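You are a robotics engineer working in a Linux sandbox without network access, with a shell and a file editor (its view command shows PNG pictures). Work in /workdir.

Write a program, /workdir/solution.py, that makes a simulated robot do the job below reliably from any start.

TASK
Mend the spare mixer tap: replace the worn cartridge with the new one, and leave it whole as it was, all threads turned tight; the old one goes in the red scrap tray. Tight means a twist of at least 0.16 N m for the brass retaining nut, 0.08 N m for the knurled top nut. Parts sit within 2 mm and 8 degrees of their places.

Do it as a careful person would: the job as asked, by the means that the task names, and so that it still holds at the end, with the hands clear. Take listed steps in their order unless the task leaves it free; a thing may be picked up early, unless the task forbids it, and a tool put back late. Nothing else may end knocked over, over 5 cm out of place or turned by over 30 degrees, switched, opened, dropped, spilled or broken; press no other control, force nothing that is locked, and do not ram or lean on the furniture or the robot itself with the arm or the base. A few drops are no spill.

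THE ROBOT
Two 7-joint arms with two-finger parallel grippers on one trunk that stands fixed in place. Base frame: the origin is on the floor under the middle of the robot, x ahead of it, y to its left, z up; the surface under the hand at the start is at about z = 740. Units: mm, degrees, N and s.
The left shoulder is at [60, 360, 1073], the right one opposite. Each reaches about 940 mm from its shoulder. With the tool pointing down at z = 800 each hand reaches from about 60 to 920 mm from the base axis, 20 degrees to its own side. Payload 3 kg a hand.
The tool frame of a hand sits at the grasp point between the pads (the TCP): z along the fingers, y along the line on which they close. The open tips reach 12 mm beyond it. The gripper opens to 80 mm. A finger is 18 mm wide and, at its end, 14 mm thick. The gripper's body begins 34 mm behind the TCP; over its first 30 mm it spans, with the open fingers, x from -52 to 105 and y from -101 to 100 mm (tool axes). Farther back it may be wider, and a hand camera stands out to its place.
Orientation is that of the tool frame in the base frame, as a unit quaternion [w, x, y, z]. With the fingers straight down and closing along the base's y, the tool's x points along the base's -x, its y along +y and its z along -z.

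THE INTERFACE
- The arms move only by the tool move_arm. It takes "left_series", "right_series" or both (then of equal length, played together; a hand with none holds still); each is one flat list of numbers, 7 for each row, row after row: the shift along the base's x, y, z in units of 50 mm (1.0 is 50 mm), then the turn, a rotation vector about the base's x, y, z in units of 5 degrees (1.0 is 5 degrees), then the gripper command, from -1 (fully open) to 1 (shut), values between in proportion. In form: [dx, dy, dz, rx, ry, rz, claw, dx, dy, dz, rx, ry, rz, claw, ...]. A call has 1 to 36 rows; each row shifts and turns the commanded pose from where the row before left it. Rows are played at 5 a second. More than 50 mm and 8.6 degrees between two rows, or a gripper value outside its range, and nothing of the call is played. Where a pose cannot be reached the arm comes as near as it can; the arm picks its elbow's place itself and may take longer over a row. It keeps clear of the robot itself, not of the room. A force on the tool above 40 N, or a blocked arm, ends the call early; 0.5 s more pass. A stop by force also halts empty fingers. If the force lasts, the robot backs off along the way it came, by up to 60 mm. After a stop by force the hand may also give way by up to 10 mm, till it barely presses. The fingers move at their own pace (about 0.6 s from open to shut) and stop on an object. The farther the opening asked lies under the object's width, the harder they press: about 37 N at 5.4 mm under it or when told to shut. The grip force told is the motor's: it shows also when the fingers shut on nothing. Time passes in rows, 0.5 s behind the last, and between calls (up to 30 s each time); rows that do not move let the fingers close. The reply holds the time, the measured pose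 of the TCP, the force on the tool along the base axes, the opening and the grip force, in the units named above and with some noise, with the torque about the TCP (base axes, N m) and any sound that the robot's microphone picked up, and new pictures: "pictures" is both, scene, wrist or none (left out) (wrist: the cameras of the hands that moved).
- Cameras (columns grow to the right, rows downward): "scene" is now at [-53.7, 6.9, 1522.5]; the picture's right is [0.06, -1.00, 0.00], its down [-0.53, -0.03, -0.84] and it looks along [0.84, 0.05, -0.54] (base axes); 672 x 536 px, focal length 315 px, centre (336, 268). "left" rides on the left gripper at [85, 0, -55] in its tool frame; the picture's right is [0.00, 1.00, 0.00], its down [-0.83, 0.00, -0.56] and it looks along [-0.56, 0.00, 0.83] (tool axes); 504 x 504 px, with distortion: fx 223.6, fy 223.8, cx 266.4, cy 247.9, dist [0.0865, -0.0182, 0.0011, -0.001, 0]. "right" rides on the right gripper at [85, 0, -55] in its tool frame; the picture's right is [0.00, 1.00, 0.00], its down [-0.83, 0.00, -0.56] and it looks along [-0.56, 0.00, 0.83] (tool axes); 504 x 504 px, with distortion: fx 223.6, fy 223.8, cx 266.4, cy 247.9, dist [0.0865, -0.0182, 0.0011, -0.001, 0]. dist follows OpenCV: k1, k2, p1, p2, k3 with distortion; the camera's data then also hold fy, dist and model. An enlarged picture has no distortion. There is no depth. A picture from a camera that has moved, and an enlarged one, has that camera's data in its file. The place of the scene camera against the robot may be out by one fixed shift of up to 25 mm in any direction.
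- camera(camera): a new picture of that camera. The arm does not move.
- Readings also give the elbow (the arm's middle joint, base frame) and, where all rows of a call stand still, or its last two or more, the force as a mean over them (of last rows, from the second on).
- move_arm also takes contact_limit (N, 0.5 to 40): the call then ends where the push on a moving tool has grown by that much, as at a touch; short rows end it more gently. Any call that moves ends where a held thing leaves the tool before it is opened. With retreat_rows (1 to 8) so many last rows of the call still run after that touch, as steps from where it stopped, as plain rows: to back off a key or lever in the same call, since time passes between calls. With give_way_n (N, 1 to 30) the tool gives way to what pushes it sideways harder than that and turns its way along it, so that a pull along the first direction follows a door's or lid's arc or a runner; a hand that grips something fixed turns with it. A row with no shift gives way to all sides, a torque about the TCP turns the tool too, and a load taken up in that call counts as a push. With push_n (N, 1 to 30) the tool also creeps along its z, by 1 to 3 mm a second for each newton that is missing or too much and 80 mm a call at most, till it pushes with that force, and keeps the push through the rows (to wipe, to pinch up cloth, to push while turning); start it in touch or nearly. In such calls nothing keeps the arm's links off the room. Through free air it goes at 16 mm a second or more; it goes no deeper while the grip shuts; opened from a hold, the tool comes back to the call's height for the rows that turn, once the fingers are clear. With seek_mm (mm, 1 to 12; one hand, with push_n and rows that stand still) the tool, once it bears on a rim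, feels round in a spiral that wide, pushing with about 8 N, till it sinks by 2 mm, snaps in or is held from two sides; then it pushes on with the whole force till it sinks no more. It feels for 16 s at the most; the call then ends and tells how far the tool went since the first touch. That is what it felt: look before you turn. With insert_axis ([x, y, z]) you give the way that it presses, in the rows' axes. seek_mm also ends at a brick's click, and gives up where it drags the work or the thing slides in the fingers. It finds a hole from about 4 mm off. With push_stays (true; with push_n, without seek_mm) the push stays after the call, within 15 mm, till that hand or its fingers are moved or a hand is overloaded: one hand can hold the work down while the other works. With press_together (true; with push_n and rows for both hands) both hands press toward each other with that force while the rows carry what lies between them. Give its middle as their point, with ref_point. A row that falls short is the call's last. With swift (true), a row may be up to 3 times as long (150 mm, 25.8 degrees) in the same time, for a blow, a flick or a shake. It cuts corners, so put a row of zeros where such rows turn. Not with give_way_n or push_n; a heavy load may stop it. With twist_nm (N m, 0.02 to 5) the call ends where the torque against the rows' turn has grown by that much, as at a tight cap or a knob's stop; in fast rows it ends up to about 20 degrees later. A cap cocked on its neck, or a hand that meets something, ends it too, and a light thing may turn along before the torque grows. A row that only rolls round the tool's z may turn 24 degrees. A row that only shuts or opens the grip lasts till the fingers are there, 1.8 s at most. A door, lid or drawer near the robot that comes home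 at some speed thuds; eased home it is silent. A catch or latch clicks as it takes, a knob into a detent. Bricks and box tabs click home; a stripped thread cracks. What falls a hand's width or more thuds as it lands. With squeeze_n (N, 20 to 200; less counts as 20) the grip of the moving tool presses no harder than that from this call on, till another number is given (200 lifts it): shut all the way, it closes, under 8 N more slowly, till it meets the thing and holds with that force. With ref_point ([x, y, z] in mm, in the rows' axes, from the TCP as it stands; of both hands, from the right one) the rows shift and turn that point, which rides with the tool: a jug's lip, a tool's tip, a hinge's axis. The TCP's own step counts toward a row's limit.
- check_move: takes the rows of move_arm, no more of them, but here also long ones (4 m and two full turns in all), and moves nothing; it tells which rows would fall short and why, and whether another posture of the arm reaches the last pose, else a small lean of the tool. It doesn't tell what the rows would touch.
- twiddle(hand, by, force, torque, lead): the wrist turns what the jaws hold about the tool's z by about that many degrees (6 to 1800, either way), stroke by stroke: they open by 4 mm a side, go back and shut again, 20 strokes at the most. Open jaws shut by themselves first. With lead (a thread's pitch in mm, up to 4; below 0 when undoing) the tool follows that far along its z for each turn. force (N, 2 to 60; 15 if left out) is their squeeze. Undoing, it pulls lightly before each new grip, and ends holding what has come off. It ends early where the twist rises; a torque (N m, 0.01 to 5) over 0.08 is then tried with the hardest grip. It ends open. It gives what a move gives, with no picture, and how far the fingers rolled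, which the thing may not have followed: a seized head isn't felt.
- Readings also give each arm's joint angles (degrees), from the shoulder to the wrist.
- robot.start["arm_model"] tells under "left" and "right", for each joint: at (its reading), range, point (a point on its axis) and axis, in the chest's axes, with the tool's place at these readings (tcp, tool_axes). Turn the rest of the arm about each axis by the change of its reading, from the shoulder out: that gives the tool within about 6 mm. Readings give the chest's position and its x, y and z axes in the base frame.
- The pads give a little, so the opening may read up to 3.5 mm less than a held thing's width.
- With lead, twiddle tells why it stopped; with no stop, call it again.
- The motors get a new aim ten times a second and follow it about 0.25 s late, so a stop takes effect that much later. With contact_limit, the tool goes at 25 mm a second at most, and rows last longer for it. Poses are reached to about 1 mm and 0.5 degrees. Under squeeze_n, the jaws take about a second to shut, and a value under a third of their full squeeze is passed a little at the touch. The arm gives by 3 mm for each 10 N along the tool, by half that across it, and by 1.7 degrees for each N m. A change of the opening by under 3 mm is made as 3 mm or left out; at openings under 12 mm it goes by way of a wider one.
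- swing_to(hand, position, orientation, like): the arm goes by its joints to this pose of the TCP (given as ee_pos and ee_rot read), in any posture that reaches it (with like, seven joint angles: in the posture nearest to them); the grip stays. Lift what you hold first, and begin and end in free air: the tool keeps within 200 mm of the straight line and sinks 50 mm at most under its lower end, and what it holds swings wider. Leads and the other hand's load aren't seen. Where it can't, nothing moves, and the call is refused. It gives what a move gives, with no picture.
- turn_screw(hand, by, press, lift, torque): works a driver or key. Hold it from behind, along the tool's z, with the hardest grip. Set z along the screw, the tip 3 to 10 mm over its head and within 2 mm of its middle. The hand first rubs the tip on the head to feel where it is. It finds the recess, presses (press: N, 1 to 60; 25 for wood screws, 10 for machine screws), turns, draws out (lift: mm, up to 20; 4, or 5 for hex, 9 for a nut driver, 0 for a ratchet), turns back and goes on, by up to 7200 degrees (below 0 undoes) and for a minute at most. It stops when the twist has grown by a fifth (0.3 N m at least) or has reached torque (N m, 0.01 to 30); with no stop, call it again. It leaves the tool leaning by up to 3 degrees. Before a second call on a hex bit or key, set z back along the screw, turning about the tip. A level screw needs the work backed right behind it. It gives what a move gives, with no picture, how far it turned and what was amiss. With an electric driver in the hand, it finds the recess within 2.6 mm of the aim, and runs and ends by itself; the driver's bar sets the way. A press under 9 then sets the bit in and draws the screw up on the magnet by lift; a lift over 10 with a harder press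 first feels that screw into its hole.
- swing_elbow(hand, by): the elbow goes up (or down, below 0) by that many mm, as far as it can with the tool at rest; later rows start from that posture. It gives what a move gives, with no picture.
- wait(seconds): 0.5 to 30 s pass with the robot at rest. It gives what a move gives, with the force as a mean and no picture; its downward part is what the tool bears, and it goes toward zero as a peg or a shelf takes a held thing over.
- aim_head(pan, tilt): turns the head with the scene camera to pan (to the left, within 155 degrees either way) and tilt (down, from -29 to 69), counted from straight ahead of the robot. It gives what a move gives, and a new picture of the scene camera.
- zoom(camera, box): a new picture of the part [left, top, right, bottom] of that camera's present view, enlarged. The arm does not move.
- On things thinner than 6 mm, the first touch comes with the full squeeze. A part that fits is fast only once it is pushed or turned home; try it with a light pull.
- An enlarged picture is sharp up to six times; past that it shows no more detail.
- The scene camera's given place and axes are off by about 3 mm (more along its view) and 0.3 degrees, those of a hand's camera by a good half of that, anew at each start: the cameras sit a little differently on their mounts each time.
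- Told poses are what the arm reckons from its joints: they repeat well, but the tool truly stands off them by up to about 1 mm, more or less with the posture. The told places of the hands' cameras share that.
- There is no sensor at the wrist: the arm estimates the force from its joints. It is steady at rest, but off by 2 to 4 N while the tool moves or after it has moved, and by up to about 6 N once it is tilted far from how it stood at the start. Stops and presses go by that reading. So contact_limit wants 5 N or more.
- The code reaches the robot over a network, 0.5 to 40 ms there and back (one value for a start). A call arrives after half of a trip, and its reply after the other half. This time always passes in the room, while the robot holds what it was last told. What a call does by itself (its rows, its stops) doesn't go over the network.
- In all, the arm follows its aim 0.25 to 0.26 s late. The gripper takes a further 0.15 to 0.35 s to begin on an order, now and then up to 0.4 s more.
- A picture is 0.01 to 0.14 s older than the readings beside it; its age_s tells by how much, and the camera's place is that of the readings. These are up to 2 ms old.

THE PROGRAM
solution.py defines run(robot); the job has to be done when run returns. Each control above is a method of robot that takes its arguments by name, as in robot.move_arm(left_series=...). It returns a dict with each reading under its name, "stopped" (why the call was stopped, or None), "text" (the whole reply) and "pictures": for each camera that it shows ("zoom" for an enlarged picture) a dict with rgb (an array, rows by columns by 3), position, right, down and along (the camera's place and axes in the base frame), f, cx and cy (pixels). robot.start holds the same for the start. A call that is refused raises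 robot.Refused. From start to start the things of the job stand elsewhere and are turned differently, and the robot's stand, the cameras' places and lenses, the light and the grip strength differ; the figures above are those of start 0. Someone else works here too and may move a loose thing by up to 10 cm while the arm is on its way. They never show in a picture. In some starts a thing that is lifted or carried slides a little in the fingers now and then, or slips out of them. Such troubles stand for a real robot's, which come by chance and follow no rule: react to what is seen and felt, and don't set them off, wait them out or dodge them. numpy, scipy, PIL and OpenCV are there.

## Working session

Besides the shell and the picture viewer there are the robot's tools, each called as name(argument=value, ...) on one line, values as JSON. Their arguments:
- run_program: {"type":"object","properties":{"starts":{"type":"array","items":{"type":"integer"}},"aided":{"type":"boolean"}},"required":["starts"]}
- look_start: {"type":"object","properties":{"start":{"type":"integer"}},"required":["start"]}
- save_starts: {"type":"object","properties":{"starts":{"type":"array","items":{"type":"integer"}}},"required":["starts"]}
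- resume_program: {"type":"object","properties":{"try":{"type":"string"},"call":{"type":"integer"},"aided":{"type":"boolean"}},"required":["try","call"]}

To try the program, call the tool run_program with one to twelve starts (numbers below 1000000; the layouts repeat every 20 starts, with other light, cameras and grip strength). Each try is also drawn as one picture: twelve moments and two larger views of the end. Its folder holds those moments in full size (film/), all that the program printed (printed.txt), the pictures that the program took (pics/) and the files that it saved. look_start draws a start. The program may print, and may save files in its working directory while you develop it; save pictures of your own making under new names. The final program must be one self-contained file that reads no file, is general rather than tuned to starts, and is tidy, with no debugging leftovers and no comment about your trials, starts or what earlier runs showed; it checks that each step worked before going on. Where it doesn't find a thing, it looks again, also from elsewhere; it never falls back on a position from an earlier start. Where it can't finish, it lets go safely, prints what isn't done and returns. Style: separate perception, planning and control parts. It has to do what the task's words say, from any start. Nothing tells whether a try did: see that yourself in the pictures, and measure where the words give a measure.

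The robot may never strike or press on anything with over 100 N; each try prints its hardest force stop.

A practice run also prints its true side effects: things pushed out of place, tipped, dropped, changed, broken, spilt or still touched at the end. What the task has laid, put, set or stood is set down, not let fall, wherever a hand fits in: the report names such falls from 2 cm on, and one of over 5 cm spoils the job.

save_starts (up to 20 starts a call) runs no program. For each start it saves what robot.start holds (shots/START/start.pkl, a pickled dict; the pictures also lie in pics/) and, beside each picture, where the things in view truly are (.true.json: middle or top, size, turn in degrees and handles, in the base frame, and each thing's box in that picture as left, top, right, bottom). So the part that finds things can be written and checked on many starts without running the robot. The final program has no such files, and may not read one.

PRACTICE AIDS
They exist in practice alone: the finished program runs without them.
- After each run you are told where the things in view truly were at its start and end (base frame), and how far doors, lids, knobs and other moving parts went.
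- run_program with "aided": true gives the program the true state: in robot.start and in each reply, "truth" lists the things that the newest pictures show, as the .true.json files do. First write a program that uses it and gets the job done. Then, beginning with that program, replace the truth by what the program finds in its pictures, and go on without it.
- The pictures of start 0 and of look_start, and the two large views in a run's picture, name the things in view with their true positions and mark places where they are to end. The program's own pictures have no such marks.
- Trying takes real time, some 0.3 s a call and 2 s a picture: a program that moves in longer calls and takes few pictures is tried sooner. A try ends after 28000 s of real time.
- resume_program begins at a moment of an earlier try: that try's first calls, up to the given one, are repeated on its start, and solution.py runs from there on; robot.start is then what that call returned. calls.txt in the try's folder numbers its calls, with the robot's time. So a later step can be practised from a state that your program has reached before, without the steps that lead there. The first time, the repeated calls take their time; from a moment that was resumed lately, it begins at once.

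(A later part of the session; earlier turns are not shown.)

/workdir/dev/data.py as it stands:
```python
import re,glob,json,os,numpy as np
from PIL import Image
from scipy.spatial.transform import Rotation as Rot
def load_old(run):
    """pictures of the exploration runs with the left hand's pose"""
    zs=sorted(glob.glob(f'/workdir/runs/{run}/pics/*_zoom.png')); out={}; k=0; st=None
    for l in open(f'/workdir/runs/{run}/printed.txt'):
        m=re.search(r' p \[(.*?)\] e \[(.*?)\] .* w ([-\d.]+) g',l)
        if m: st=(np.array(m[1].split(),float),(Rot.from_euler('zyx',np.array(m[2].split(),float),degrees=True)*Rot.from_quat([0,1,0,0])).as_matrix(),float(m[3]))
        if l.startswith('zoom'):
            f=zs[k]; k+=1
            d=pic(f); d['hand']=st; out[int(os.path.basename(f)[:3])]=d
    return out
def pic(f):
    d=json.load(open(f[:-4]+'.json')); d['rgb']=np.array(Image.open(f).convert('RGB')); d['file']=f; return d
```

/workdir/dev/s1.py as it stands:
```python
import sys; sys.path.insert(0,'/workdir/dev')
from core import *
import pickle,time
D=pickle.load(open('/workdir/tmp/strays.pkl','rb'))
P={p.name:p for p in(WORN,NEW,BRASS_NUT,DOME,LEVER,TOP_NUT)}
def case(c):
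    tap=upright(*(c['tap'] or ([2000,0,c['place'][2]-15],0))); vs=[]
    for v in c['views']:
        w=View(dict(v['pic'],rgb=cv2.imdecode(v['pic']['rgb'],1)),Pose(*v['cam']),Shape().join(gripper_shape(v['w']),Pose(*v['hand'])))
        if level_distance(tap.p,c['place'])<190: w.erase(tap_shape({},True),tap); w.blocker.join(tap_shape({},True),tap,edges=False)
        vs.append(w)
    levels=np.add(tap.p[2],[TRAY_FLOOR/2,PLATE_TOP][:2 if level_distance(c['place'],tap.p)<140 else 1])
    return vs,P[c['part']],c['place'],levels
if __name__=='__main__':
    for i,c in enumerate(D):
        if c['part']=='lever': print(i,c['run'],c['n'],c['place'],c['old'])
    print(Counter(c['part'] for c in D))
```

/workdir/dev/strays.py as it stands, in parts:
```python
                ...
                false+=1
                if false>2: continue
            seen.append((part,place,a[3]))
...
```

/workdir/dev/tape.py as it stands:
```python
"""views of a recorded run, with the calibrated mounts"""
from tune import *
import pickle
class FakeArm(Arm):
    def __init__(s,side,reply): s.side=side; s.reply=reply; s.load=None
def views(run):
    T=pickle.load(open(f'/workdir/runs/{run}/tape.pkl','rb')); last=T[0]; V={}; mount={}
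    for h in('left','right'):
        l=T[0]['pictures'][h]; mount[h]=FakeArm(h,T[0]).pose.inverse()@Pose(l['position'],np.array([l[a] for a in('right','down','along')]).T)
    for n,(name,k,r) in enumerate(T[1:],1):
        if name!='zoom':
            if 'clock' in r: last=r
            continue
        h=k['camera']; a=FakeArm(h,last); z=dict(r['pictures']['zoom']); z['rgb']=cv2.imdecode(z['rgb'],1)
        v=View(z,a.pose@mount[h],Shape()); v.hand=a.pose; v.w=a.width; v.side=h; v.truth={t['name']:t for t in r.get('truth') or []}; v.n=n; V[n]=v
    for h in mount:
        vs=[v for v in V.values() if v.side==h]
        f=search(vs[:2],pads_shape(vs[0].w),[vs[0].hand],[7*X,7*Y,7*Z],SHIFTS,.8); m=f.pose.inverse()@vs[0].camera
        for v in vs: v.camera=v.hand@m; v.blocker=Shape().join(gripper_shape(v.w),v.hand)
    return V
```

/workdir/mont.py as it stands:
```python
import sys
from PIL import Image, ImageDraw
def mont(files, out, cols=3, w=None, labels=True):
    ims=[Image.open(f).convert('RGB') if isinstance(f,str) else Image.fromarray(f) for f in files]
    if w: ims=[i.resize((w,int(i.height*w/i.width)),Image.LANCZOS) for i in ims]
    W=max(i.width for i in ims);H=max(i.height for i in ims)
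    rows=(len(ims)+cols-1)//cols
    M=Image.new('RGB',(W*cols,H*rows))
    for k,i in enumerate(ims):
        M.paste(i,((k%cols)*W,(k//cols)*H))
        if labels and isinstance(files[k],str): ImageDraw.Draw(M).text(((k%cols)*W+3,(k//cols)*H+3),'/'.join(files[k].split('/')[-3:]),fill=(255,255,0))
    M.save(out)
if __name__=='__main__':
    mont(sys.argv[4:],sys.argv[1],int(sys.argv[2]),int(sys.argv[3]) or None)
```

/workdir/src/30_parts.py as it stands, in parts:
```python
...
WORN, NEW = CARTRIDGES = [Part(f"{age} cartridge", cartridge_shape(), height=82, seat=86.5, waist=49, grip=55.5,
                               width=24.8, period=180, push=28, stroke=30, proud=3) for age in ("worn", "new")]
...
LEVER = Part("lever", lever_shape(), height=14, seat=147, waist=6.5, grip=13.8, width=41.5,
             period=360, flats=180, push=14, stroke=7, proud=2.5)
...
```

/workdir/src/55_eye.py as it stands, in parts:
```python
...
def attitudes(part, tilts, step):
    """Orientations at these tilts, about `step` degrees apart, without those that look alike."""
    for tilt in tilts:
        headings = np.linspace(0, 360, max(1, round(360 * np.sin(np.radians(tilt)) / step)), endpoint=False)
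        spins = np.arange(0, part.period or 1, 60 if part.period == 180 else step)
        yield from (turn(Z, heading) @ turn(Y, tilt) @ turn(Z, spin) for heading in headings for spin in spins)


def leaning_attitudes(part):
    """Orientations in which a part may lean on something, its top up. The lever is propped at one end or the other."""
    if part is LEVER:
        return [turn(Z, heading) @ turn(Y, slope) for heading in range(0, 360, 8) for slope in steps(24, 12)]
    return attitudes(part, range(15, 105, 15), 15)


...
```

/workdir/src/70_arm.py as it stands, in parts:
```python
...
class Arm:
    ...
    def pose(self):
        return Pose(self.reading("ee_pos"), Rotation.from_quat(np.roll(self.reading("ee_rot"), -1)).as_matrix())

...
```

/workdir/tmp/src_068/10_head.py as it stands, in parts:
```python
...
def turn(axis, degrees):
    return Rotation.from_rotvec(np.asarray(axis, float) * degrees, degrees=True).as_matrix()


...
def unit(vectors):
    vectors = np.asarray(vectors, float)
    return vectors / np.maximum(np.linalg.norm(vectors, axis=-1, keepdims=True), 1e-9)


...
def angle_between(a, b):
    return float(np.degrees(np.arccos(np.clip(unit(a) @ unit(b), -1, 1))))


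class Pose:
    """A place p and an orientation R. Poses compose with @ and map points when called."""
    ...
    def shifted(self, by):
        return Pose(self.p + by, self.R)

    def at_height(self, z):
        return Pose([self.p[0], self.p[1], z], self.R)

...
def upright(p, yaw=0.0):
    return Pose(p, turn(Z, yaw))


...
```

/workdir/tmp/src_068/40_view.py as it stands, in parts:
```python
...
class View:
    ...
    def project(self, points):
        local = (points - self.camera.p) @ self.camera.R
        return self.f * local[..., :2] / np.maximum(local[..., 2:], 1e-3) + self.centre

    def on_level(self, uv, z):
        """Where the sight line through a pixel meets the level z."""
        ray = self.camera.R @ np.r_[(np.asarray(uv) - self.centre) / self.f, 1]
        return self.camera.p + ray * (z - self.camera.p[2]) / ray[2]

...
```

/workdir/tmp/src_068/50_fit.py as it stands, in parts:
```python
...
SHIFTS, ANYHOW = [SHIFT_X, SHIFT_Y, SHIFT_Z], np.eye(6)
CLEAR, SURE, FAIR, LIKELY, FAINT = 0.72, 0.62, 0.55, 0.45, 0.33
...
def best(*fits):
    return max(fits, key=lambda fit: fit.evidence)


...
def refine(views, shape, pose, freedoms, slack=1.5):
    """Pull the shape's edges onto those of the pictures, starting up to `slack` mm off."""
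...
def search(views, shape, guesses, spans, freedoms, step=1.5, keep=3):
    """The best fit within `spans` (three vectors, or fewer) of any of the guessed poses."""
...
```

View /workdir/tmp/m.png

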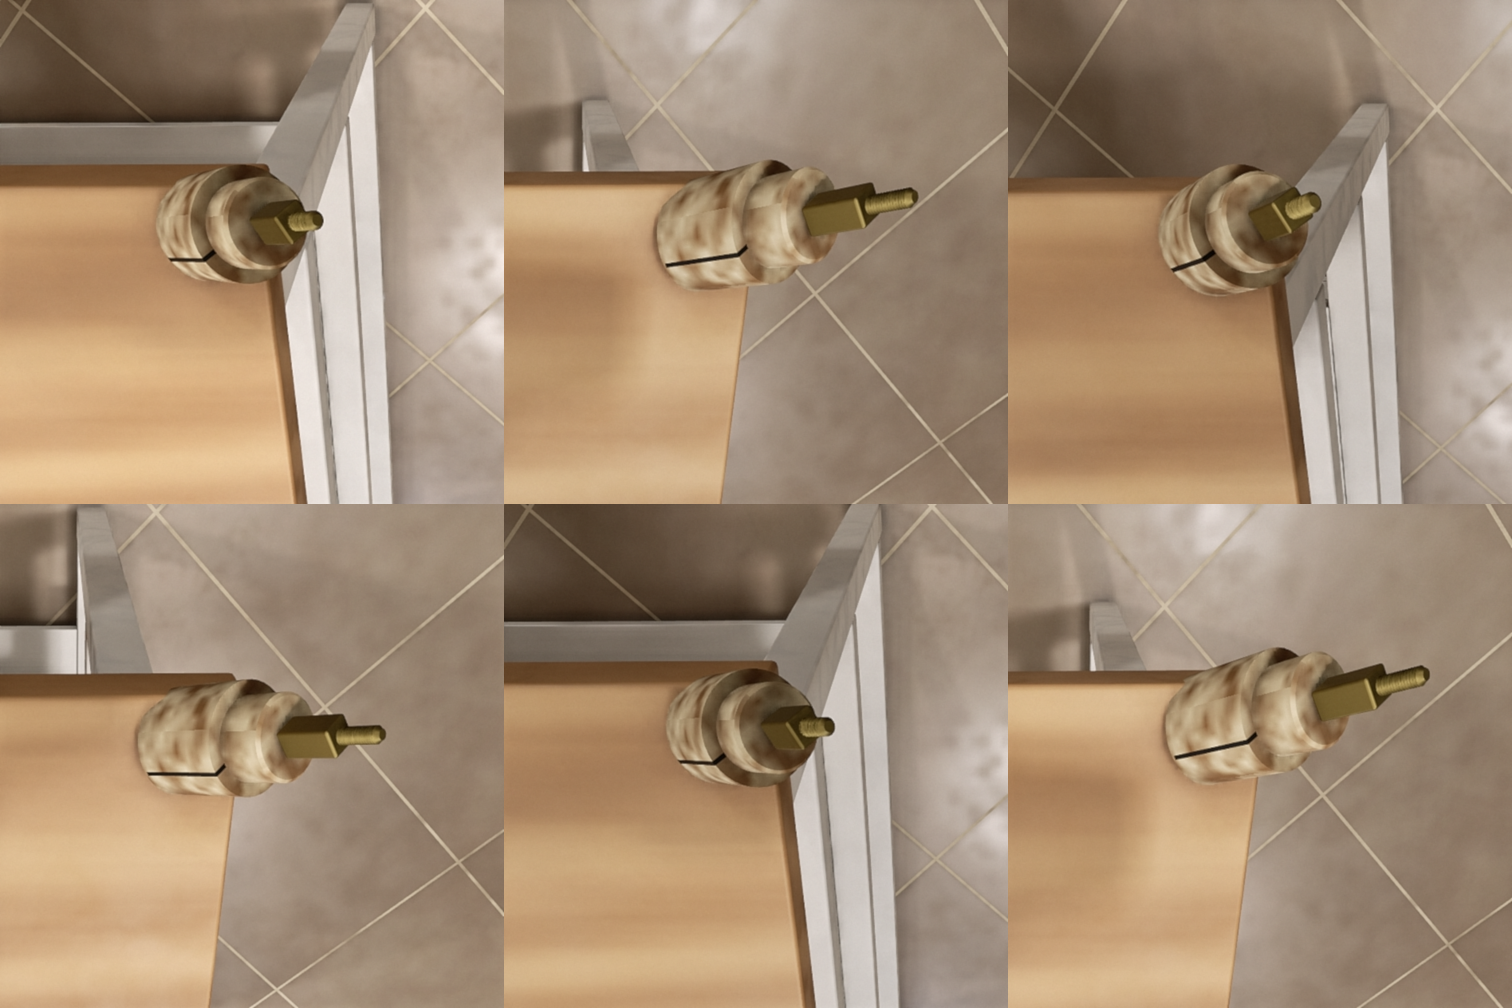

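```bash
cd /workdir/dev && cat > v413.py <<'E'
import sys; sys.path.insert(0,'/workdir/dev')
from tape import *
V=views('071_start413')
def tri(obs):
    A=np.zeros((3,3)); b=np.zeros(3)
    for k,uv in obs:
        v=V[k]; d=unit(v.on_level(uv,700)-v.camera.p); M=np.eye(3)-np.outer(d,d); A+=M; b+=M@v.camera.p
    p=np.linalg.solve(A,b); return p,[V[k].project(p)-uv for k,uv in obs]
print(tri([(261,(318,220)),(264,(914-504,196)),(333,(1310-1008,204)),(337,(382,734-504))]))
print(tri([(261,(170,259)),(264,(667-504,265)),(333,(1173-1008,270)),(337,(148,773-504))]))
print(tri([(261,(206,260)),(264,(740-504,255)),(333,(1208-1008,258)),(337,(217,774-504))]))
for k in (261,264,333,337): print(V[k].camera.p)
E
python3 v413.py; cat ../src/30_parts.py
```

```text
(array([309.78, 751.87, 783.36]), [array([-1.9 ,  4.05]), array([-3.9 , -3.17]), array([ 2.93, -1.65]), array([3.05, 0.7 ])])
(array([341.67, 697.36, 736.01]), [array([0.66, 2.85]), array([-2.82, -1.76]), array([-0.55,  1.22]), array([ 2.91, -2.3 ])])
(array([331.82, 715.44, 758.45]), [array([1.5 , 2.35]), array([-3.32, -2.81]), array([-1.49,  2.7 ]), array([ 3.68, -2.2 ])])
[226.08 781.46 999.69]
[267.98 662.57 998.6 ]
[264.48 785.49 998.39]
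[225.77 664.66 999.12]


def pads_shape(opening):
    """The sharp edges of the grooved finger pads, in the tool's frame."""
    shape, half, back, thickness = Shape(0.5), 8.83, -5.1, 9.43
    for side in (1, -1):
        def at(x, inset, z):
            return x, side * (opening / 2 + inset), z
        shape.line(*[at(x, inset, back) for x, inset in
                     ((half, 8.4), (half, 0), (2.15, 0), (0, 1.5), (-2.15, 0), (-half, 0), (-half, 8.4))])
        shape.line(at(-half, 0, back), at(-half, 0, 1.7)).line(at(half, thickness, back), at(half, thickness, 7.4))
        shape.line(at(6.83, 0.5, 11.43), at(6.83, 8.4, 11.65))
    return shape


def finger_boxes(opening):
    return [((-9.3, 9.3), sorted(side * (opening / 2 + y) for y in ys), zs) for side in (1, -1)
            for ys, zs in (((0, 14.5), (-5.5, FINGER_TIPS)), ((9, 27), (-17, -5)), ((14, 42), (-34, -17)))]


def gripper_shape(opening):
    shape = Shape()
    for box in (((-52, 10), (-101, 101), (-90, -33)), *finger_boxes(opening)):
        shape.box(*box, edges=False)
    return shape


def cartridge_shape():
    shape = Shape(1.0).cylinder(17.5, 3.5, 36).cylinder(13, 36, 50.2).cylinder(2.45, 68.6, 80.5)
    shape.rings((17.5, 3.5), (17.5, 36), (13, 36), (13, 50.2), (1.5, 82)).box((-4.4, 4.4), (-4.4, 4.4), (51, 68.6))
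    for side in (1, -1):
        shape.line((-2.5, side * 10.5, 2.5), (-1.4, side * 10.5, 0), (1.4, side * 10.5, 0), (2.5, side * 10.5, 2.5))
        for x in (0.7, -0.7):
            shape.line((x, side * 13, 36), (x, side * 17.5, 36), (x, side * 17.5, 6))
    return shape


def brass_nut_shape():
    corners = [turn(Z, a)[:2, 0] * 19 / np.cos(np.pi / 6) for a in range(0, 360, 60)]
    shape = Shape(1.0).prism(corners, 6, 17, bore=13.45).lathe((19.3, 0), (20, 1), (20, 6), bore=13.45)
    return shape.rings((13.45, 17), (13.45, 0.7)).rings((19.3, 0), (14.3, 0), from_below=True)


def dome_shape():
    shape = Shape(1.0).cylinder(24.5, 0, 10.75, bore=23.15).shoulder(24.5, 15.5, 4.75, bore=22.5)
    shape.lathe((22.5, 14.5), (19.7, 15.5), bore=16).lathe((19.7, 15.4), (12.6, 18), bore=12.45)
    return shape.rings((12.45, 18), (24.5, 0)).rings((23.15, 0), (22.5, 12.4), from_below=True)


def lever_shape():
    handle = Shape().box((-84, -19), (-9.5, 9.5), (-6, 0), edges=False)
    for z in (0, -6):
        handle.line((-20, -9.5, z), (-84, -9.5, z), (-84, 9.5, z), (-20, 9.5, z))
    hub = Shape(1.0).cylinder(21, 0.5, 12.4).lathe((21, 12.4), (19.5, 14))
    hub.loop((4.8, 4.8, 0), (-4.8, 4.8, 0), (-4.8, -4.8, 0), (4.8, -4.8, 0))
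    return hub.rings((21, 0.5), (21, 12.4), (19.5, 14), (3, 14)).join(handle, Pose(10 * Z, turn(Y, 7.2)))


def top_nut_shape():
    shape = Shape(0.8).cylinder(11.77, 0, 12.1).lathe((11.77, 12.1), (9.57, 13.65))
    return shape.rings((3.7, 0), (11.77, 0), (11.77, 12.1), (9.57, 13.65))


def tap_neck_shape():
    shape = Shape(1.0).cylinder(24, 100, 128, bore=20.9).lathe((24, 24), (24, 119), bore=17.8)
    return shape.rings((24, 128), (20.9, 128))


def tap_stand_shape():
    spout = Shape(2.0).cylinder(12, 26, 108).rings((12, 108))
    shape = Shape(2.0).box(*np.outer(PLATE, (-1, 1)), (0, PLATE_TOP)).cylinder(24, PLATE_TOP, 100)
    return shape.join(spout, SPOUT)


def tray_shape():
    def outline(rounding, z):
        return np.array([[x * 70.4, y * 54, z] + rounding * turn(Z, 90 * quarter + a)[:, 0]
                         for quarter, (x, y) in enumerate(((1, 1), (-1, 1), (-1, -1), (1, -1))) for a in (0, 45, 90)])
    foot = outline(8.2, 0)
    return Shape(3.0).loop(*outline(9.6, 24.1)).loop(*foot).prism(foot[:, :2], 0, 24, edges=False)


@dataclass(eq=False)
class Part:
    """A part of the tap. Its frame lies at its foot, on its axis; when fitted it is turned like the tap's."""
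    name: str
    shape: Shape
    height: float
    seat: float             # its foot over the tap's foot, when fitted
    waist: float            # the middle of the band that the fingers hold, over its foot
    grip: float             # the TCP over its foot, in the working grip
    width: float            # the jaws' reading on it
    period: float = 0.0     # the turn after which it looks the same; 0 if it is round
    flats: float = 5.0      # the turn between two ways of gripping it
    push: float = 8.0       # the force that it is put on with
    stroke: float = 5.0     # how far before its seat, or its thread, it may begin to resist
    proud: float = 1.0      # how far over its seat it may stand till the next part is on
    snaps: bool = False     # whether it is heard to go home
    pitch: float = 0.0
    turns: int = 0

    @property
    def middle(self):
        return self.height / 2 * Z

    @property
    def radius(self):
        return max(self.width, self.height) / 2

    @property
    def centroid(self):
        return self.shape.points.mean(0)

    @property
    def length(self):
        return np.ptp(self.shape.points, axis=0).max()


FULL_OPENING, FINGER_TIPS = 80.0, 12.0
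PLATE, PLATE_TOP, TAP_RIM, LEAFLET = (84, 79), 23.5, 128.0, 125.0
SPOUT = Pose(56.4 * Z, turn(Y, 15.8 - 90))
TRAY_FLOOR, TRAY_RIM, HOLDER_FLOOR = 4.0, 25.0, 5.0
WORN, NEW = CARTRIDGES = [Part(f"{age} cartridge", cartridge_shape(), height=82, seat=86.5, waist=49, grip=55.5,
                               width=24.8, period=180, push=28, stroke=30, proud=3) for age in ("worn", "new")]
CARTRIDGE_BODY = 20.0, 34.5         # the middle of a cartridge's thick end over its foot, and the jaws' reading on it
ON_EDGE, ROCKS_BACK = 11.0, 34.0    # a cartridge's lean when it rests on its edge, and the most that it rights itself from
BRASS_NUT = Part("brass nut", brass_nut_shape(), height=17, seat=123, waist=11, grip=19.5, width=37.5,
                 period=60, flats=30, pitch=1.5, turns=3)
DOME = Part("dome cover", dome_shape(), height=18, seat=128.5, waist=5.5, grip=13.5, width=48.0,
            push=24, stroke=8, snaps=True)
LEVER = Part("lever", lever_shape(), height=14, seat=147, waist=6.5, grip=13.8, width=41.5,
             period=360, flats=180, push=14, stroke=7, proud=2.5)
TOP_NUT = Part("top nut", top_nut_shape(), height=14, seat=161, waist=6.5, grip=15.5, width=22.6, pitch=0.8, turns=4)
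ASSEMBLED = {part: Pose(part.seat * Z) for part in (WORN, BRASS_NUT, DOME, LEVER, TOP_NUT)}
TRAY_SHAPE = tray_shape()


def tap_shape(fitted, with_stand):
    shape = tap_neck_shape().join(tap_stand_shape(), edges=with_stand)
    for part in fitted:
        shape.join(part.shape, fitted[part])
    return shape
```

```bash
cd /workdir/dev && cat >> v413.py <<'E'
print('corner',tri([(261,(266,165)),(337,(233,674-504)),(406,(776-504,662-504))]))
tip=np.array([309.78, 751.87, 783.36]); ax=unit([-9.85,18.1,22.4])
for k in (261,264,333,337):
    g=[Pose(tip-82*R[:,2],R) for R in attitudes(WORN,[35,40,45,50,55],6) if angle_between(R[:,2],ax)<15]
    f=search([V[k]],WORN.shape,g,[4*X,4*Y,4*Z],ANYHOW,1.5,keep=6)
    f=best(*(refine([V[k]],WORN.shape,f.pose@upright(0*Z,s),ANYHOW,2.5) for s in range(0,180,15)))
    print(k,f.score,f.pose.p,f.pose.tilt,f.pose(WORN.shape.points)[:,2].min(),f.pose(WORN.middle))
E
python3 v413.py | tail -5; grep -n "worn" ../runs/071_start413/calls.txt | head -3; ls ../runs/071_start413/film
```

```text
corner (array([318.69, 726.1 , 707.24]), [array([0.81, 0.13]), array([ 0.01, -0.  ]), array([-0.93, -0.12])])
261 0.7019954919815063 [335.69 706.06 720.47] 40.33450259766942 711.8183880638273 [322.31 728.98 751.73]
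264 0.6458352208137512 [337.25 706.98 720.22] 40.37038361803044 711.5594837176807 [324.07 730.04 751.46]
333 0.6956892013549805 [336.06 706.57 721.59] 40.21117301527057 712.9687658420073 [322.63 729.39 752.9 ]
337 0.6332116723060608 [337.7  705.18 720.5 ] 40.78439672030391 711.7180568450339 [323.83 728.1  751.54]
00_0s.png
01_49s.png
02_105s.png
03_177s.png
04_280s.png
05_561s.png
06_1025s.png
07_1313s.png
08_1694s.png
09_2153s.png
10_2704s.png
11_3341s.png
```

View /workdir/runs/071_start413/film.png

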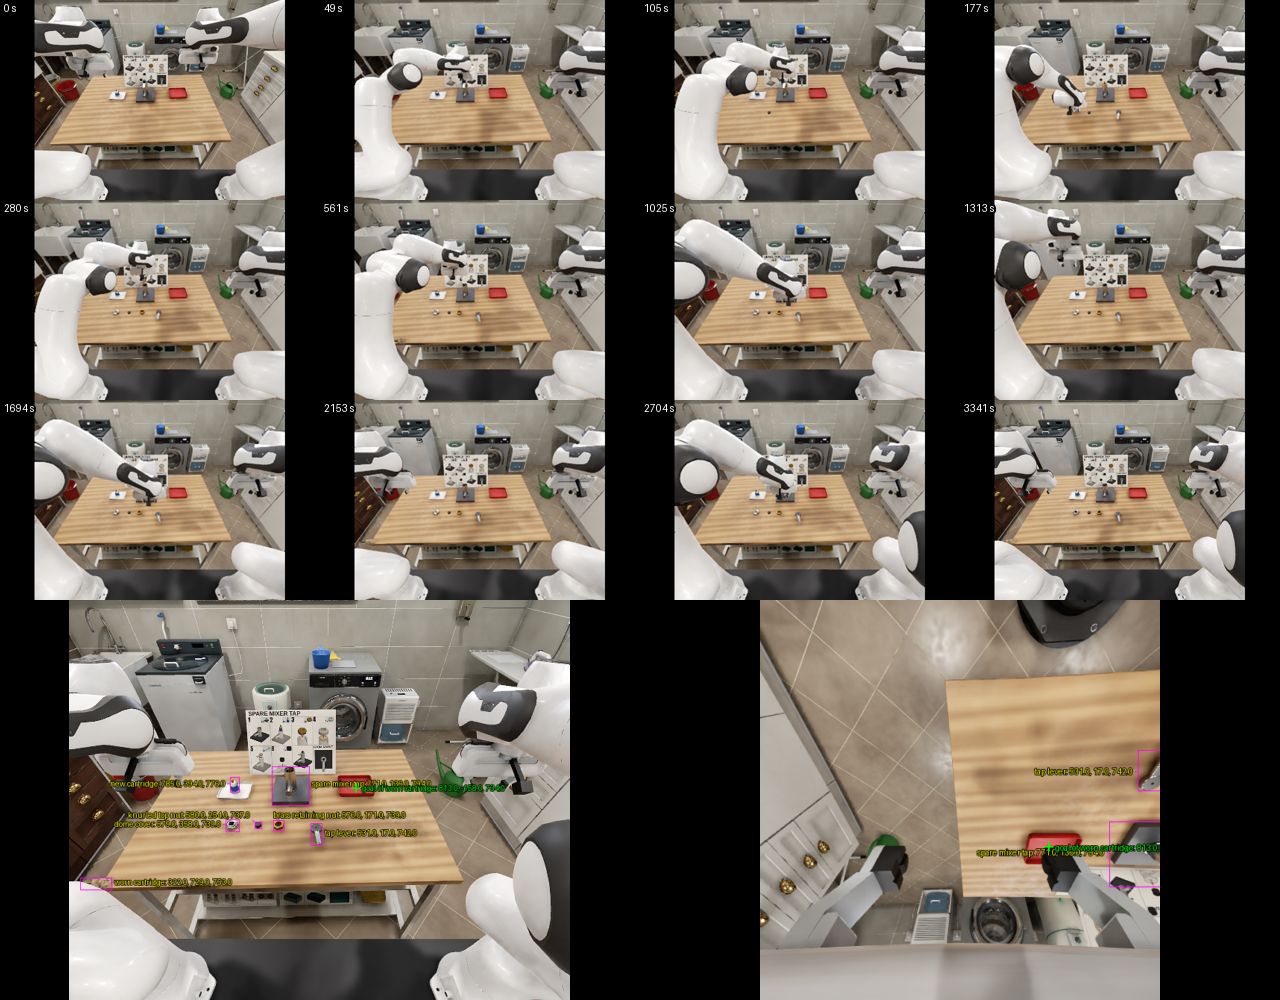

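```bash
cd /workdir/dev && nproc && sed -i 's/if false>2: continue/if false>(14 if run=="071_start413" else 2): continue/' strays.py && timeout 550 python3 strays.py | tail -3
```

```text
2
068_start341 182
071_start413 197
071_start415 201
```

```bash
cd /workdir/dev && cat core.py | head -20; cat > s4.py <<'E'
"""cache all candidates of each recorded case"""
from s1 import *
def cands(views, part, place, levels):
    def centred(R): return Pose(place - R @ part.centroid, R)
    def resting(R, level): return centred(R).at_height(level - (part.shape.points @ R[2]).min())
    def attempt(guesses, depth, step):
        fit = search(views, part.shape, guesses, [30 * X, 30 * Y, depth * Z], ANYHOW, step, keep=6)
        spins = np.arange(0, 180, 15) if part.period == 180 else [0]
        return best(*(refine(views, part.shape, fit.pose @ upright(0 * Z, spin), ANYHOW, 2.5) for spin in spins))
    long = part.length > 60
    flat=[attempt([resting(R, level) for R in attitudes(part, [tilt], 6 if long else 12) for level in levels], 2, 2) for tilt in (0, 90, 180) if (part, tilt) != (LEVER, 90)]
    lean=[attempt([centred(flip @ R).shifted(z * Z) for R in leaning_attitudes(part) for z in (-18, 18)], 16, 4) for flip in ((turn(X, 0), turn(X, 180)) if max(f.score for f in flat)<SURE else ())]
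    return [[(f.pose.p,f.pose.R,f.score,f.count) for f in g] for g in (flat,lean)]
if __name__=='__main__':
    k=int(sys.argv[1]); out={}
    for i in range(k,len(D),2):
        out[i]=cands(*case(D[i])); print(i,flush=True)
    pickle.dump(out,open(f'/workdir/tmp/cands{k}.pkl','wb'))
E
export OMP_NUM_THREADS=1 OPENBLAS_NUM_THREADS=1
(python3 s4.py 0 > ../tmp/s40.txt 2>&1 &) ; python3 s4.py 1 > ../tmp/s41.txt 2>&1; sleep 20; tail -1 ../tmp/s40.txt
```

```text
import glob,sys
sys.path.insert(0,'/workdir'); sys.path.insert(0,'/workdir/dev')
for f in sorted(glob.glob('/workdir/src/*.py')): exec(compile(open(f).read(),f,'exec'))
from data import *
from mont import mont
np.set_printoptions(precision=2, suppress=True, linewidth=160)
def draw(view,items,scale=1,text=''):
    im=cv2.resize(view.rgb,None,fx=scale,fy=scale,interpolation=cv2.INTER_CUBIC).copy()
    for shape,pose in items:
        p,t=view.outline(shape,pose)
        if not len(p): continue
        P=pose(p); uv=view.project(P); d,w=view.nearest_edges(uv,view.normals(P,t@pose.R.T),2)
        for (u,v),ww in zip((uv+.5)*scale-.5,w):
            cv2.circle(im,(int(round(u)),int(round(v))),1,(0,255,0) if ww>.3 else (255,0,0),-1)
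    cv2.putText(im,text,(4,16),0,.5,(0,255,255),1)
    return im
Still running in the background as job /tmp/bash_jobs.1000/886976523c1b (pid 20188).
```

```bash
cd /workdir && cat src/70_arm.py src/20_shape.py
```

```text
# ======================================================================== control

FULL_SQUEEZE, FIRMEST_PUSH = 200, 35
GIVE = 0.7           # mm that the aim has to lead the tool for each newton
HEX_TORQUE, KNURL_TORQUE, LOOSENING_TORQUE = 0.5, 0.12, 0.9
USUAL_POSTURE = [0, -12, 0, 130, 0, 60, 0]
MOST_ROWS = 36


def helix(start, degrees, rise=0.0, step=23.0):
    """Rolls round the tool's axis, anticlockwise as seen from behind the hand if positive.
    The rise comes in steps that are large enough for the arm to follow."""
    shares, back = np.linspace(0, 1, int(np.ceil(abs(degrees) / step)) + 1)[1:], -start.R[:, 2]
    return [moved(start, np.r_[back * 0.2 * round(5 * rise * share), back * degrees * share]) for share in shares]


class Arm:
    """One arm. Rows are steps of the commanded pose, so that is tracked beside the readings."""

    def __init__(self, robot, side):
        self.robot, self.side, self.reply = robot, side, robot.start
        model = robot.start["arm_model"][side]
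        self.shoulder = robot.start["chest position"] + np.array(model["point"][0]) @ robot.start["chest axes"]
        self.sign, self.wrist_sense = np.sign(self.shoulder[1]), -np.sign(np.dot(model["axis"][-1], model["tool_axes"][2]))
        self.wrist_range = np.sort(np.multiply(self.wrist_sense, model["range"][-1]))
        self.aim, self.opening, self.at_rest = self.pose, FULL_OPENING, True
        self.free_place, self.free_wrist = self.aim.p, self.wrist
        self.load, self.load_pose, self.load_seen = None, None, False
        self.fell_short, self.heard_snap = False, False

    def reading(self, name):
        return self.reply[f"{self.side}_{name}"]

    @property
    def pose(self):
        return Pose(self.reading("ee_pos"), Rotation.from_quat(np.roll(self.reading("ee_rot"), -1)).as_matrix())

    @property
    def width(self):
        return self.reading("width")

    @property
    def push(self):
        return self.reading("ft_force")[2]

    @property
    def wrist(self):
        """The last joint's angle, anticlockwise as seen from behind the hand. The two arms are mirror images."""
        return self.wrist_sense * self.reading("joint angles")[-1]

    @property
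    def roll_room(self):
        """How far the wrist can still roll anticlockwise and clockwise."""
        return self.wrist_range[1] - 12 - self.wrist, self.wrist - self.wrist_range[0] - 12

    @property
    def contorted(self):
        angles = self.reading("joint angles")
        return self.fell_short or abs(angles[0]) > 70 or abs(angles[2]) > 55

    def _series(self, plan):
        """The rows for a list of poses and jaw openings, with the aim and the opening at which they end."""
        rows, aim, opening = [], self.aim, self.opening
        for entry in plan:
            goal, opening = (entry, opening) if isinstance(entry, Pose) else (aim, entry)
            rows += [*twist_between(aim, goal) / (50, 50, 50, 5, 5, 5), 1 - 2 * opening / FULL_OPENING]
            aim = goal
        return {f"{self.side}_series": [float(x) for x in rows]}, aim, opening

    def reaches(self, corners):
        try:
            return "fall short" not in self.robot.check_move(**self._series(corners)[0])["text"]
        except self.robot.Refused:
            return False

    def play(self, plan, **options):
        """Run through poses and jaw openings; tells whether a limit among the options ended that early."""
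        for first in range(0, len(plan), MOST_ROWS):
            series, aim, opening = self._series(plan[first:first + MOST_ROWS])
            self.reply = self.robot.move_arm(**series, **options)
            stopped, short = self.reply["stopped"], "out of reach" in self.reply["text"]
            self.aim, self.opening, self.at_rest = self.pose if stopped or short else aim, opening, False
            self.heard_snap |= "snap" in self.reply.get("heard", "")
            self.check_hold()
            if stopped and ("asked" in stopped or ("contact_limit" in options and "force" in stopped)):
                return True
            if short:
                self.fell_short = True
                raise OutOfReach(f"the {self.side} arm fell short of its goal")
            if stopped:
                raise Trouble(f"the {self.side} arm was {stopped}")
        return False

    def check_hold(self):
        """Make sure that shut jaws still hold their load."""
        if self.load and not self.opening:
            if self.reading("grip_force") < 10:
                self.reply = self.robot.move_arm(**self._series([0.0])[0])
            if self.width < 3:
                part, self.load = self.load, None
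                raise Lost(part, self.pose.p, "slipped out of the fingers")

    def settle(self):
        """Let the arm come to rest in free air, and bring the tracked aim in line with the reading."""
        if not self.at_rest:
            self.reply, self.at_rest = self.robot.wait(seconds=0.5), True
            error = twist_between(self.aim, self.pose)
            self.aim = moved(self.aim, error * (1.0 if np.abs(error).max() > 1.2 else 0.4))
            self.check_hold()

    def swing(self, pose):
        """Go by the joints to a pose high in free air, ending in the usual posture."""
        place, quaternion = pose.p.tolist(), np.roll(Rotation.from_matrix(pose.R).as_quat(), 1).tolist()
        with suppress(self.robot.Refused):
            self.reply = self.robot.swing_to(hand=self.side, position=place, orientation=quaternion, like=USUAL_POSTURE)
        self.aim, self.at_rest, self.fell_short = self.pose, False, False
        self.free_place, self.free_wrist = self.aim.p, self.wrist

    def go(self, *corners, opening=None):
        """Move through free air."""
        plan, start = [] if opening in (None, self.opening) else [opening], self.aim
        for corner in corners:
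            plan, start = plan + line(start, corner, 30 if self.load else 48), corner
        try:
            self.play(plan)
        finally:
            self.free_place, self.free_wrist = self.aim.p, self.wrist

    def withdraw(self):
        """Let go, and draw the hand back to where it last stood in free air, unless it is past that already.
        The jaws pause when they are just ajar, since a light part can cling to a pad for a moment."""
        if self.load:
            self.load = None
            self.play([self.width + 3.2] * 6)
        clear = Pose(self.free_place, self.aim.R) if self.aim.inverse()(self.free_place)[2] < 0 else self.aim
        way = [*line(self.aim, clear, 25), *helix(clear, self.free_wrist - self.wrist)]
        with suppress(OutOfReach):
            self.play([min(FULL_OPENING, self.width + 16), *way])

    def feel(self, goal, limit, step=4.0):
        """Go slowly to the goal; tells whether a push of `limit` stopped the hand on the way.
        The push counts from the start of a call, so the whole way has to fit into one."""
        step = max(step, norm(goal.p - self.aim.p) / MOST_ROWS)
        return self.play(line(self.aim, goal, step, turn_step=3.0), contact_limit=limit)

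    def press(self, goal, force, till_snap):
        """Push down, step by step, till the push has reached `force`, or till a snap is heard or the tool rests on the goal.
        The arm gives mostly at the shoulder, so the aim leads on a slant that keeps the tool itself on the vertical."""
        out, z, relief, resting = goal.p - self.shoulder, self.aim.p[2], min(0.0, self.push), 0
        slant = out * (1, 1, 0) * out[2] / (out[:2] @ out[:2])
        while self.push - relief < force and z > goal.p[2] - GIVE * force - 4:
            step, height = np.clip(GIVE * (force + relief - self.push), 1.0, 2.5), self.pose.p[2]
            z -= step
            stopped = self.feel(goal.at_height(z).shifted(max(0.0, height - z - step / 2) * slant), 20)
            resting += height - 0.3 < self.pose.p[2] < goal.p[2] + 0.5
            if stopped or (self.heard_snap if till_snap else resting > 1):
                return

    def wiggle(self, radius):
        """Circle within a radius and roll to and fro a little, keeping most of the push."""
        eased = self.aim.shifted((self.pose.p - self.aim.p) / 3)
        self.play([moved(eased, np.sin(a) * np.array([radius * np.cos(3 * a), radius * np.sin(3 * a), 0, 0, 0, 8]))
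                   for a in np.linspace(0, 2 * np.pi, 30)], contact_limit=20)

    def roll(self, degrees, rise=0.0, step=23.0, **options):
        return self.play(helix(self.aim, degrees, rise, step), **options)

    def grasp(self, grip):
        """Slide the open fingers over a part from straight behind the grip, ease them off what they touch, and shut them."""
        part = grip.part
        self.go(grip.standoff(8), opening=grip.opening)
        self.settle()
        if self.feel(grip.tool, 10) and norm(self.pose.p - grip.tool.p) > 3:
            raise Trouble(f"the fingers met something on the way to the {part.name}")
        if self.pose.inverse()(grip.tool.p)[2] > 1.4:
            self.play([self.pose @ Pose(-0.5 * Z)])
        self.play([0.0], squeeze_n=FULL_SQUEEZE)
        if not -2.5 < self.width - part.width < 11:
            raise Trouble(f"the fingers shut to {self.width:.1f} mm, which is not the {part.name}")
        self.load, self.load_pose, self.load_seen = part, self.pose.inverse() @ grip.target, True

    def regrip(self, degrees, place=None):
        """Open, roll the wrist, and shut again on the same nut; if a place is given, stand upright there."""
        start = self.aim if place is None else fingers_down(place, self.aim.yaw)
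        self.play([self.load.width + 13, *line(self.aim, start, 10), *helix(start, degrees), 0.0], squeeze_n=FULL_SQUEEZE)
        if abs(self.width - self.load.width) > 2.5:
            raise Trouble(f"the fingers did not find the {self.load.name} again")

    def twiddle(self, degrees, torque):
        """Turn the nut on between light fingers; gives how far they rolled till the twist rose, or None."""
        self.reply = self.robot.twiddle(hand=self.side, by=degrees, torque=torque, lead=self.load.pitch)
        self.aim = self.pose
        return self.reply["fingers rolled"] if self.reply["stopped"] else None

    def draw_out(self, height, limit):
        """Lift the load straight up, gently at first; tells whether it came."""
        first = self.aim.shifted(min(limit * GIVE + 6, height - self.aim.p[2]) * Z)
        return not self.play(line(self.aim, first, 1.5) + line(first, first.at_height(height), 5), contact_limit=limit)


def put_on(arm, goal):
    """Lower the held part along the tap's axis, and press it onto its seat or the start of its thread.
    A part that catches is wiggled, and so is the cartridge always, for its pins to find their holes."""
    part, home, arm.heard_snap = arm.load, False, False
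    goal = goal.shifted(part.pitch * part.turns * Z)
    arm.settle()
    if not arm.feel(goal.shifted((part.stroke + 2) * Z), 12, 3):
        for wiggle in (0, 0.8, 1.6):
            if wiggle:
                arm.wiggle(wiggle)
            arm.press(goal, part.push, part.snaps)
            home = arm.pose.p[2] < goal.p[2] + (1.5 if part.pitch else 2.5)
            if home and (wiggle or part is not NEW):
                break
        arm.feel(goal.at_height(arm.pose.p[2]), 40)
    if not home:
        raise Trouble(f"the {part.name} does not go on")


def snap_home(arm, part, pose):
    """Press on a part's top with the fingertips, which is firmer than a grip on its sides."""
    goal = pose @ fingers_down((part.height + FINGER_TIPS - 1) * Z)
    arm.go(goal.shifted(8 * Z), opening=part.width / 2 + 2)
    arm.settle()
    arm.press(goal, FIRMEST_PUSH, till_snap=True)
    arm.feel(goal.shifted(2 * Z), 40)
    arm.withdraw()


def comes_off(arm, height):
    """Try with a light pull whether the gripped nut is free of its thread; if so, lift it to the given height."""
    rest = arm.aim
    if arm.draw_out(height, 10):
        return True
    arm.feel(rest, 10)
    return False


def unscrew(arm, rise, height):
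    """Turn the gripped nut, which stands `rise` over its seat, off its thread and lift it to the given height."""
    nut, angle = arm.load, 0.0
    lead, high = nut.pitch / 360, min(arm.roll_room[0], 90)
    if rise > nut.pitch * nut.turns - 0.6 and comes_off(arm, height):
        return
    for total in (max(60, 360 * nut.turns - max(0, rise - 0.6) / lead), 360, 360, 360):
        for stroke in split_turn(total, high - angle + arm.roll_room[1]):
            if arm.roll(high - angle, (high - angle) * lead, twist_nm=LOOSENING_TORQUE):
                raise Trouble(f"the {nut.name} does not turn")
            arm.regrip(-stroke)
            angle = high - stroke
        arm.roll(min(45, high) - angle, (45 - angle) * lead + 0.5, twist_nm=LOOSENING_TORQUE)
        angle = min(45, high)
        if comes_off(arm, height):
            return
    raise Trouble(f"the {nut.name} does not come off its thread")


def screw_on(arm, seated):
    """Run the nut, which rests on its thread, down and tighten it; `seated` is the TCP's place then."""
    nut = arm.load
    left, lead = 360.0 * nut.turns, nut.pitch / 360
    while left > 60:
        arm.regrip(arm.roll_room[0] // 60 * 60, seated + lead * left * Z)
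        stroke = min(arm.roll_room[1], left - 50)
        if arm.roll(-stroke, -stroke * lead - 0.4, twist_nm=HEX_TORQUE):
            break
        left -= stroke
    if not (tighten_hexagon if nut.period else tighten_knurl)(arm, seated):
        raise Trouble(f"the {nut.name} does not get tight")


def tighten_hexagon(arm, seated):
    """Turn slowly till the twist has risen, and make sure that it does so again at once."""
    for _ in range(5):
        if arm.roll_room[1] < 130:
            arm.regrip(arm.roll_room[0] // 60 * 60, seated)
        if arm.roll(40 - arm.roll_room[1], -0.4, 8, twist_nm=HEX_TORQUE) and arm.roll(-30, 0, 3, twist_nm=HEX_TORQUE):
            return True
    return False


def tighten_knurl(arm, seated):
    """Turn till the twist rises at once, then on with the hardest grip, which slips at twice the twist asked."""
    for _ in range(5):
        rolled = arm.twiddle(400, KNURL_TORQUE)
        arm.regrip(min(arm.roll_room[0], 120), seated)
        if rolled is not None and rolled < 30:
            arm.roll(-60, 0, 8)
            return True
    return False


# ======================================================================== perception: shapes

SKIN = 0.12          # solids are thinned by this much, so that they do not hide their own edges


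def clip_rays(points, rays, normals, offsets):
    """The stretch of each ray, between 0 and 1, that lies behind all of the planes."""
    rate = rays @ normals.T + 1e-12
    crossing = (np.subtract(offsets, SKIN) - points @ normals.T) / rate
    return np.where(rate < 0, crossing, 0).max(1, initial=0), np.where(rate > 0, crossing, 1).min(1, initial=1)


class Shape:
    """The edges of a thing in its own frame, and the solids that can hide them."""

    def __init__(self, spacing=1.5):
        self.spacing = spacing
        self.points, self.tangents = np.zeros((0, 3)), np.zeros((0, 3))
        self.horizons, self.solids = [], []

    def _add(self, points, tangents):
        self.points = np.vstack([self.points, points])
        self.tangents = np.vstack([self.tangents, tangents])
        return self

    def _segment(self, a, b):
        a, b = np.array(a, float), np.array(b, float)
        count = max(1, round(norm(b - a) / self.spacing))
        return a + (b - a) * (np.arange(count)[:, None] + 0.5) / count, np.tile(unit(b - a), (count, 1))

    def line(self, *corners):
        for a, b in zip(corners, corners[1:]):
            self._add(*self._segment(a, b))
        return self

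    def loop(self, *corners):
        return self.line(*corners, corners[0])

    def rings(self, *radii_and_heights, from_below=False):
        for radius, z in radii_and_heights:
            a = np.linspace(0, 2 * np.pi, max(16, round(2 * np.pi * radius / self.spacing)), endpoint=False)
            ring = np.c_[radius * np.cos(a), radius * np.sin(a), 0 * a + z], np.c_[-np.sin(a), np.cos(a), 0 * a]
            if from_below:
                self.horizons.append(lambda eye, ring=ring: [ring] if eye[2] < 0 else [])
            else:
                self._add(*ring)
        return self

    def lathe(self, *profile, bore=0.0):
        """A solid of revolution, from (radius, height) pairs in rising order."""
        radii, heights = np.array(profile, float).T

        def cuts(points, rays):
            enter, leave = clip_rays(points, rays, np.array([-Z, Z]), [-heights[0], heights[-1]])
            level = np.maximum((rays[:, :2] ** 2).sum(1), 1e-9)
            nearest = -(points[:, :2] * rays[:, :2]).sum(1) / level
            half = np.sqrt(np.maximum(0, nearest ** 2 + ((radii.max() - SKIN) ** 2 - (points[:, :2] ** 2).sum(1)) / level))
            enter, leave = np.maximum(enter, nearest - half), np.minimum(leave, nearest + half)
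            on_the_way = points + rays * np.linspace(enter, leave, 7)[..., None]
            r = np.hypot(on_the_way[..., 0], on_the_way[..., 1])
            inside = (r < np.interp(on_the_way[..., 2], heights, radii) - 0.9 * SKIN) & (r >= (bore and bore + SKIN))
            return (enter < leave) & inside.any(0)
        self.solids.append(cuts)
        return self

    def cylinder(self, radius, low, high, bore=0.0):
        def horizon(eye):
            spread = np.arccos(min(1.0, radius / max(norm(eye[:2]), 1e-6)))
            for a in np.arctan2(eye[1], eye[0]) + np.array([spread, -spread]) if spread else ():
                yield self._segment(*[(radius * np.cos(a), radius * np.sin(a), z) for z in (low, high)])
        self.horizons.append(horizon)
        return self.lathe((radius, low), (radius, high), bore=bore)

    def shoulder(self, radius, top, rounding, bore=0.0):
        """The rounded upper end of a cylinder."""
        centres = Shape(self.spacing).rings((radius - rounding, top - rounding))
        outward = unit(centres.points * [1, 1, 0])

        def horizon(eye):
            out, up = ((eye - centres.points) * outward).sum(1), eye[2] - centres.points[:, 2]
            for sign in (1, -1):
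                slope = np.arctan2(up, out) + sign * np.arccos(np.minimum(1, rounding / np.hypot(out, up)))
                points = centres.points + rounding * (outward * np.cos(slope)[:, None] + np.outer(np.sin(slope), Z))
                on_it = (slope > 0) & (slope < np.pi / 2)
                yield points[on_it], centres.tangents[on_it]
        self.horizons.append(horizon)
        return self.lathe(*[(radius - rounding * (1 - np.cos(a)), top - rounding * (1 - np.sin(a)))
                            for a in np.linspace(0, np.pi / 2, 7)], bore=bore)

    def prism(self, corners, low, high, bore=0.0, edges=True):
        """A convex upright prism; the corners run anticlockwise."""
        corners = np.array(corners, float)
        outward = np.cross(np.c_[unit(np.roll(corners, -1, 0) - corners), np.zeros(len(corners))], Z)
        normals, offsets = np.vstack([outward, -Z, Z]), np.r_[(outward[:, :2] * corners).sum(1), -low, high]

        def cuts(points, rays):
            enter, leave = clip_rays(points, rays, normals, offsets)
            ends = points + rays * np.array([enter, leave])[..., None]
            return (enter < leave) & (np.hypot(ends[..., 0], ends[..., 1]) >= (bore and bore + SKIN)).any(0)
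        self.solids.append(cuts)
        if edges:
            for z in (low, high):
                self.loop(*[(x, y, z) for x, y in corners])
            for x, y in corners:
                self.line((x, y, low), (x, y, high))
        return self

    def box(self, xs, ys, zs, edges=True):
        return self.prism([(xs[0], ys[0]), (xs[1], ys[0]), (xs[1], ys[1]), (xs[0], ys[1])], *zs, edges=edges)

    def join(self, other, pose=Pose(), edges=True):
        back = pose.inverse()
        self.solids += [lambda points, rays, cuts=cuts: cuts(back(points), rays @ pose.R) for cuts in other.solids]
        if edges:
            self._add(pose(other.points), other.tangents @ pose.R.T)
            self.horizons += [lambda eye, horizon=horizon: [(pose(p), t @ pose.R.T) for p, t in horizon(back(eye))]
                              for horizon in other.horizons]
        return self

    def hides(self, points, eye):
        """Which of the points have one of the solids between them and the eye."""
        hidden = np.zeros(len(points), bool)
        for cuts in self.solids:
            hidden[~hidden] = cuts(points[~hidden], eye - points[~hidden])
        return hidden

    def seen_from(self, eye, stride=1):
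        """Points and tangents of the edges and outlines that the thing does not hide itself."""
        pieces = [(self.points, self.tangents)] + [piece for horizon in self.horizons for piece in horizon(eye)]
        points, tangents = (np.vstack(column) for column in zip(*pieces))
        chosen = np.arange(0, len(points), stride)
        chosen = chosen[~self.hides(points[chosen], eye)]
        return points[chosen], tangents[chosen]
```

```bash
cd /workdir; tail -n1 tmp/s40.txt tmp/s41.txt
```

```text
==> tmp/s40.txt <==
136

==> tmp/s41.txt <==
137
```

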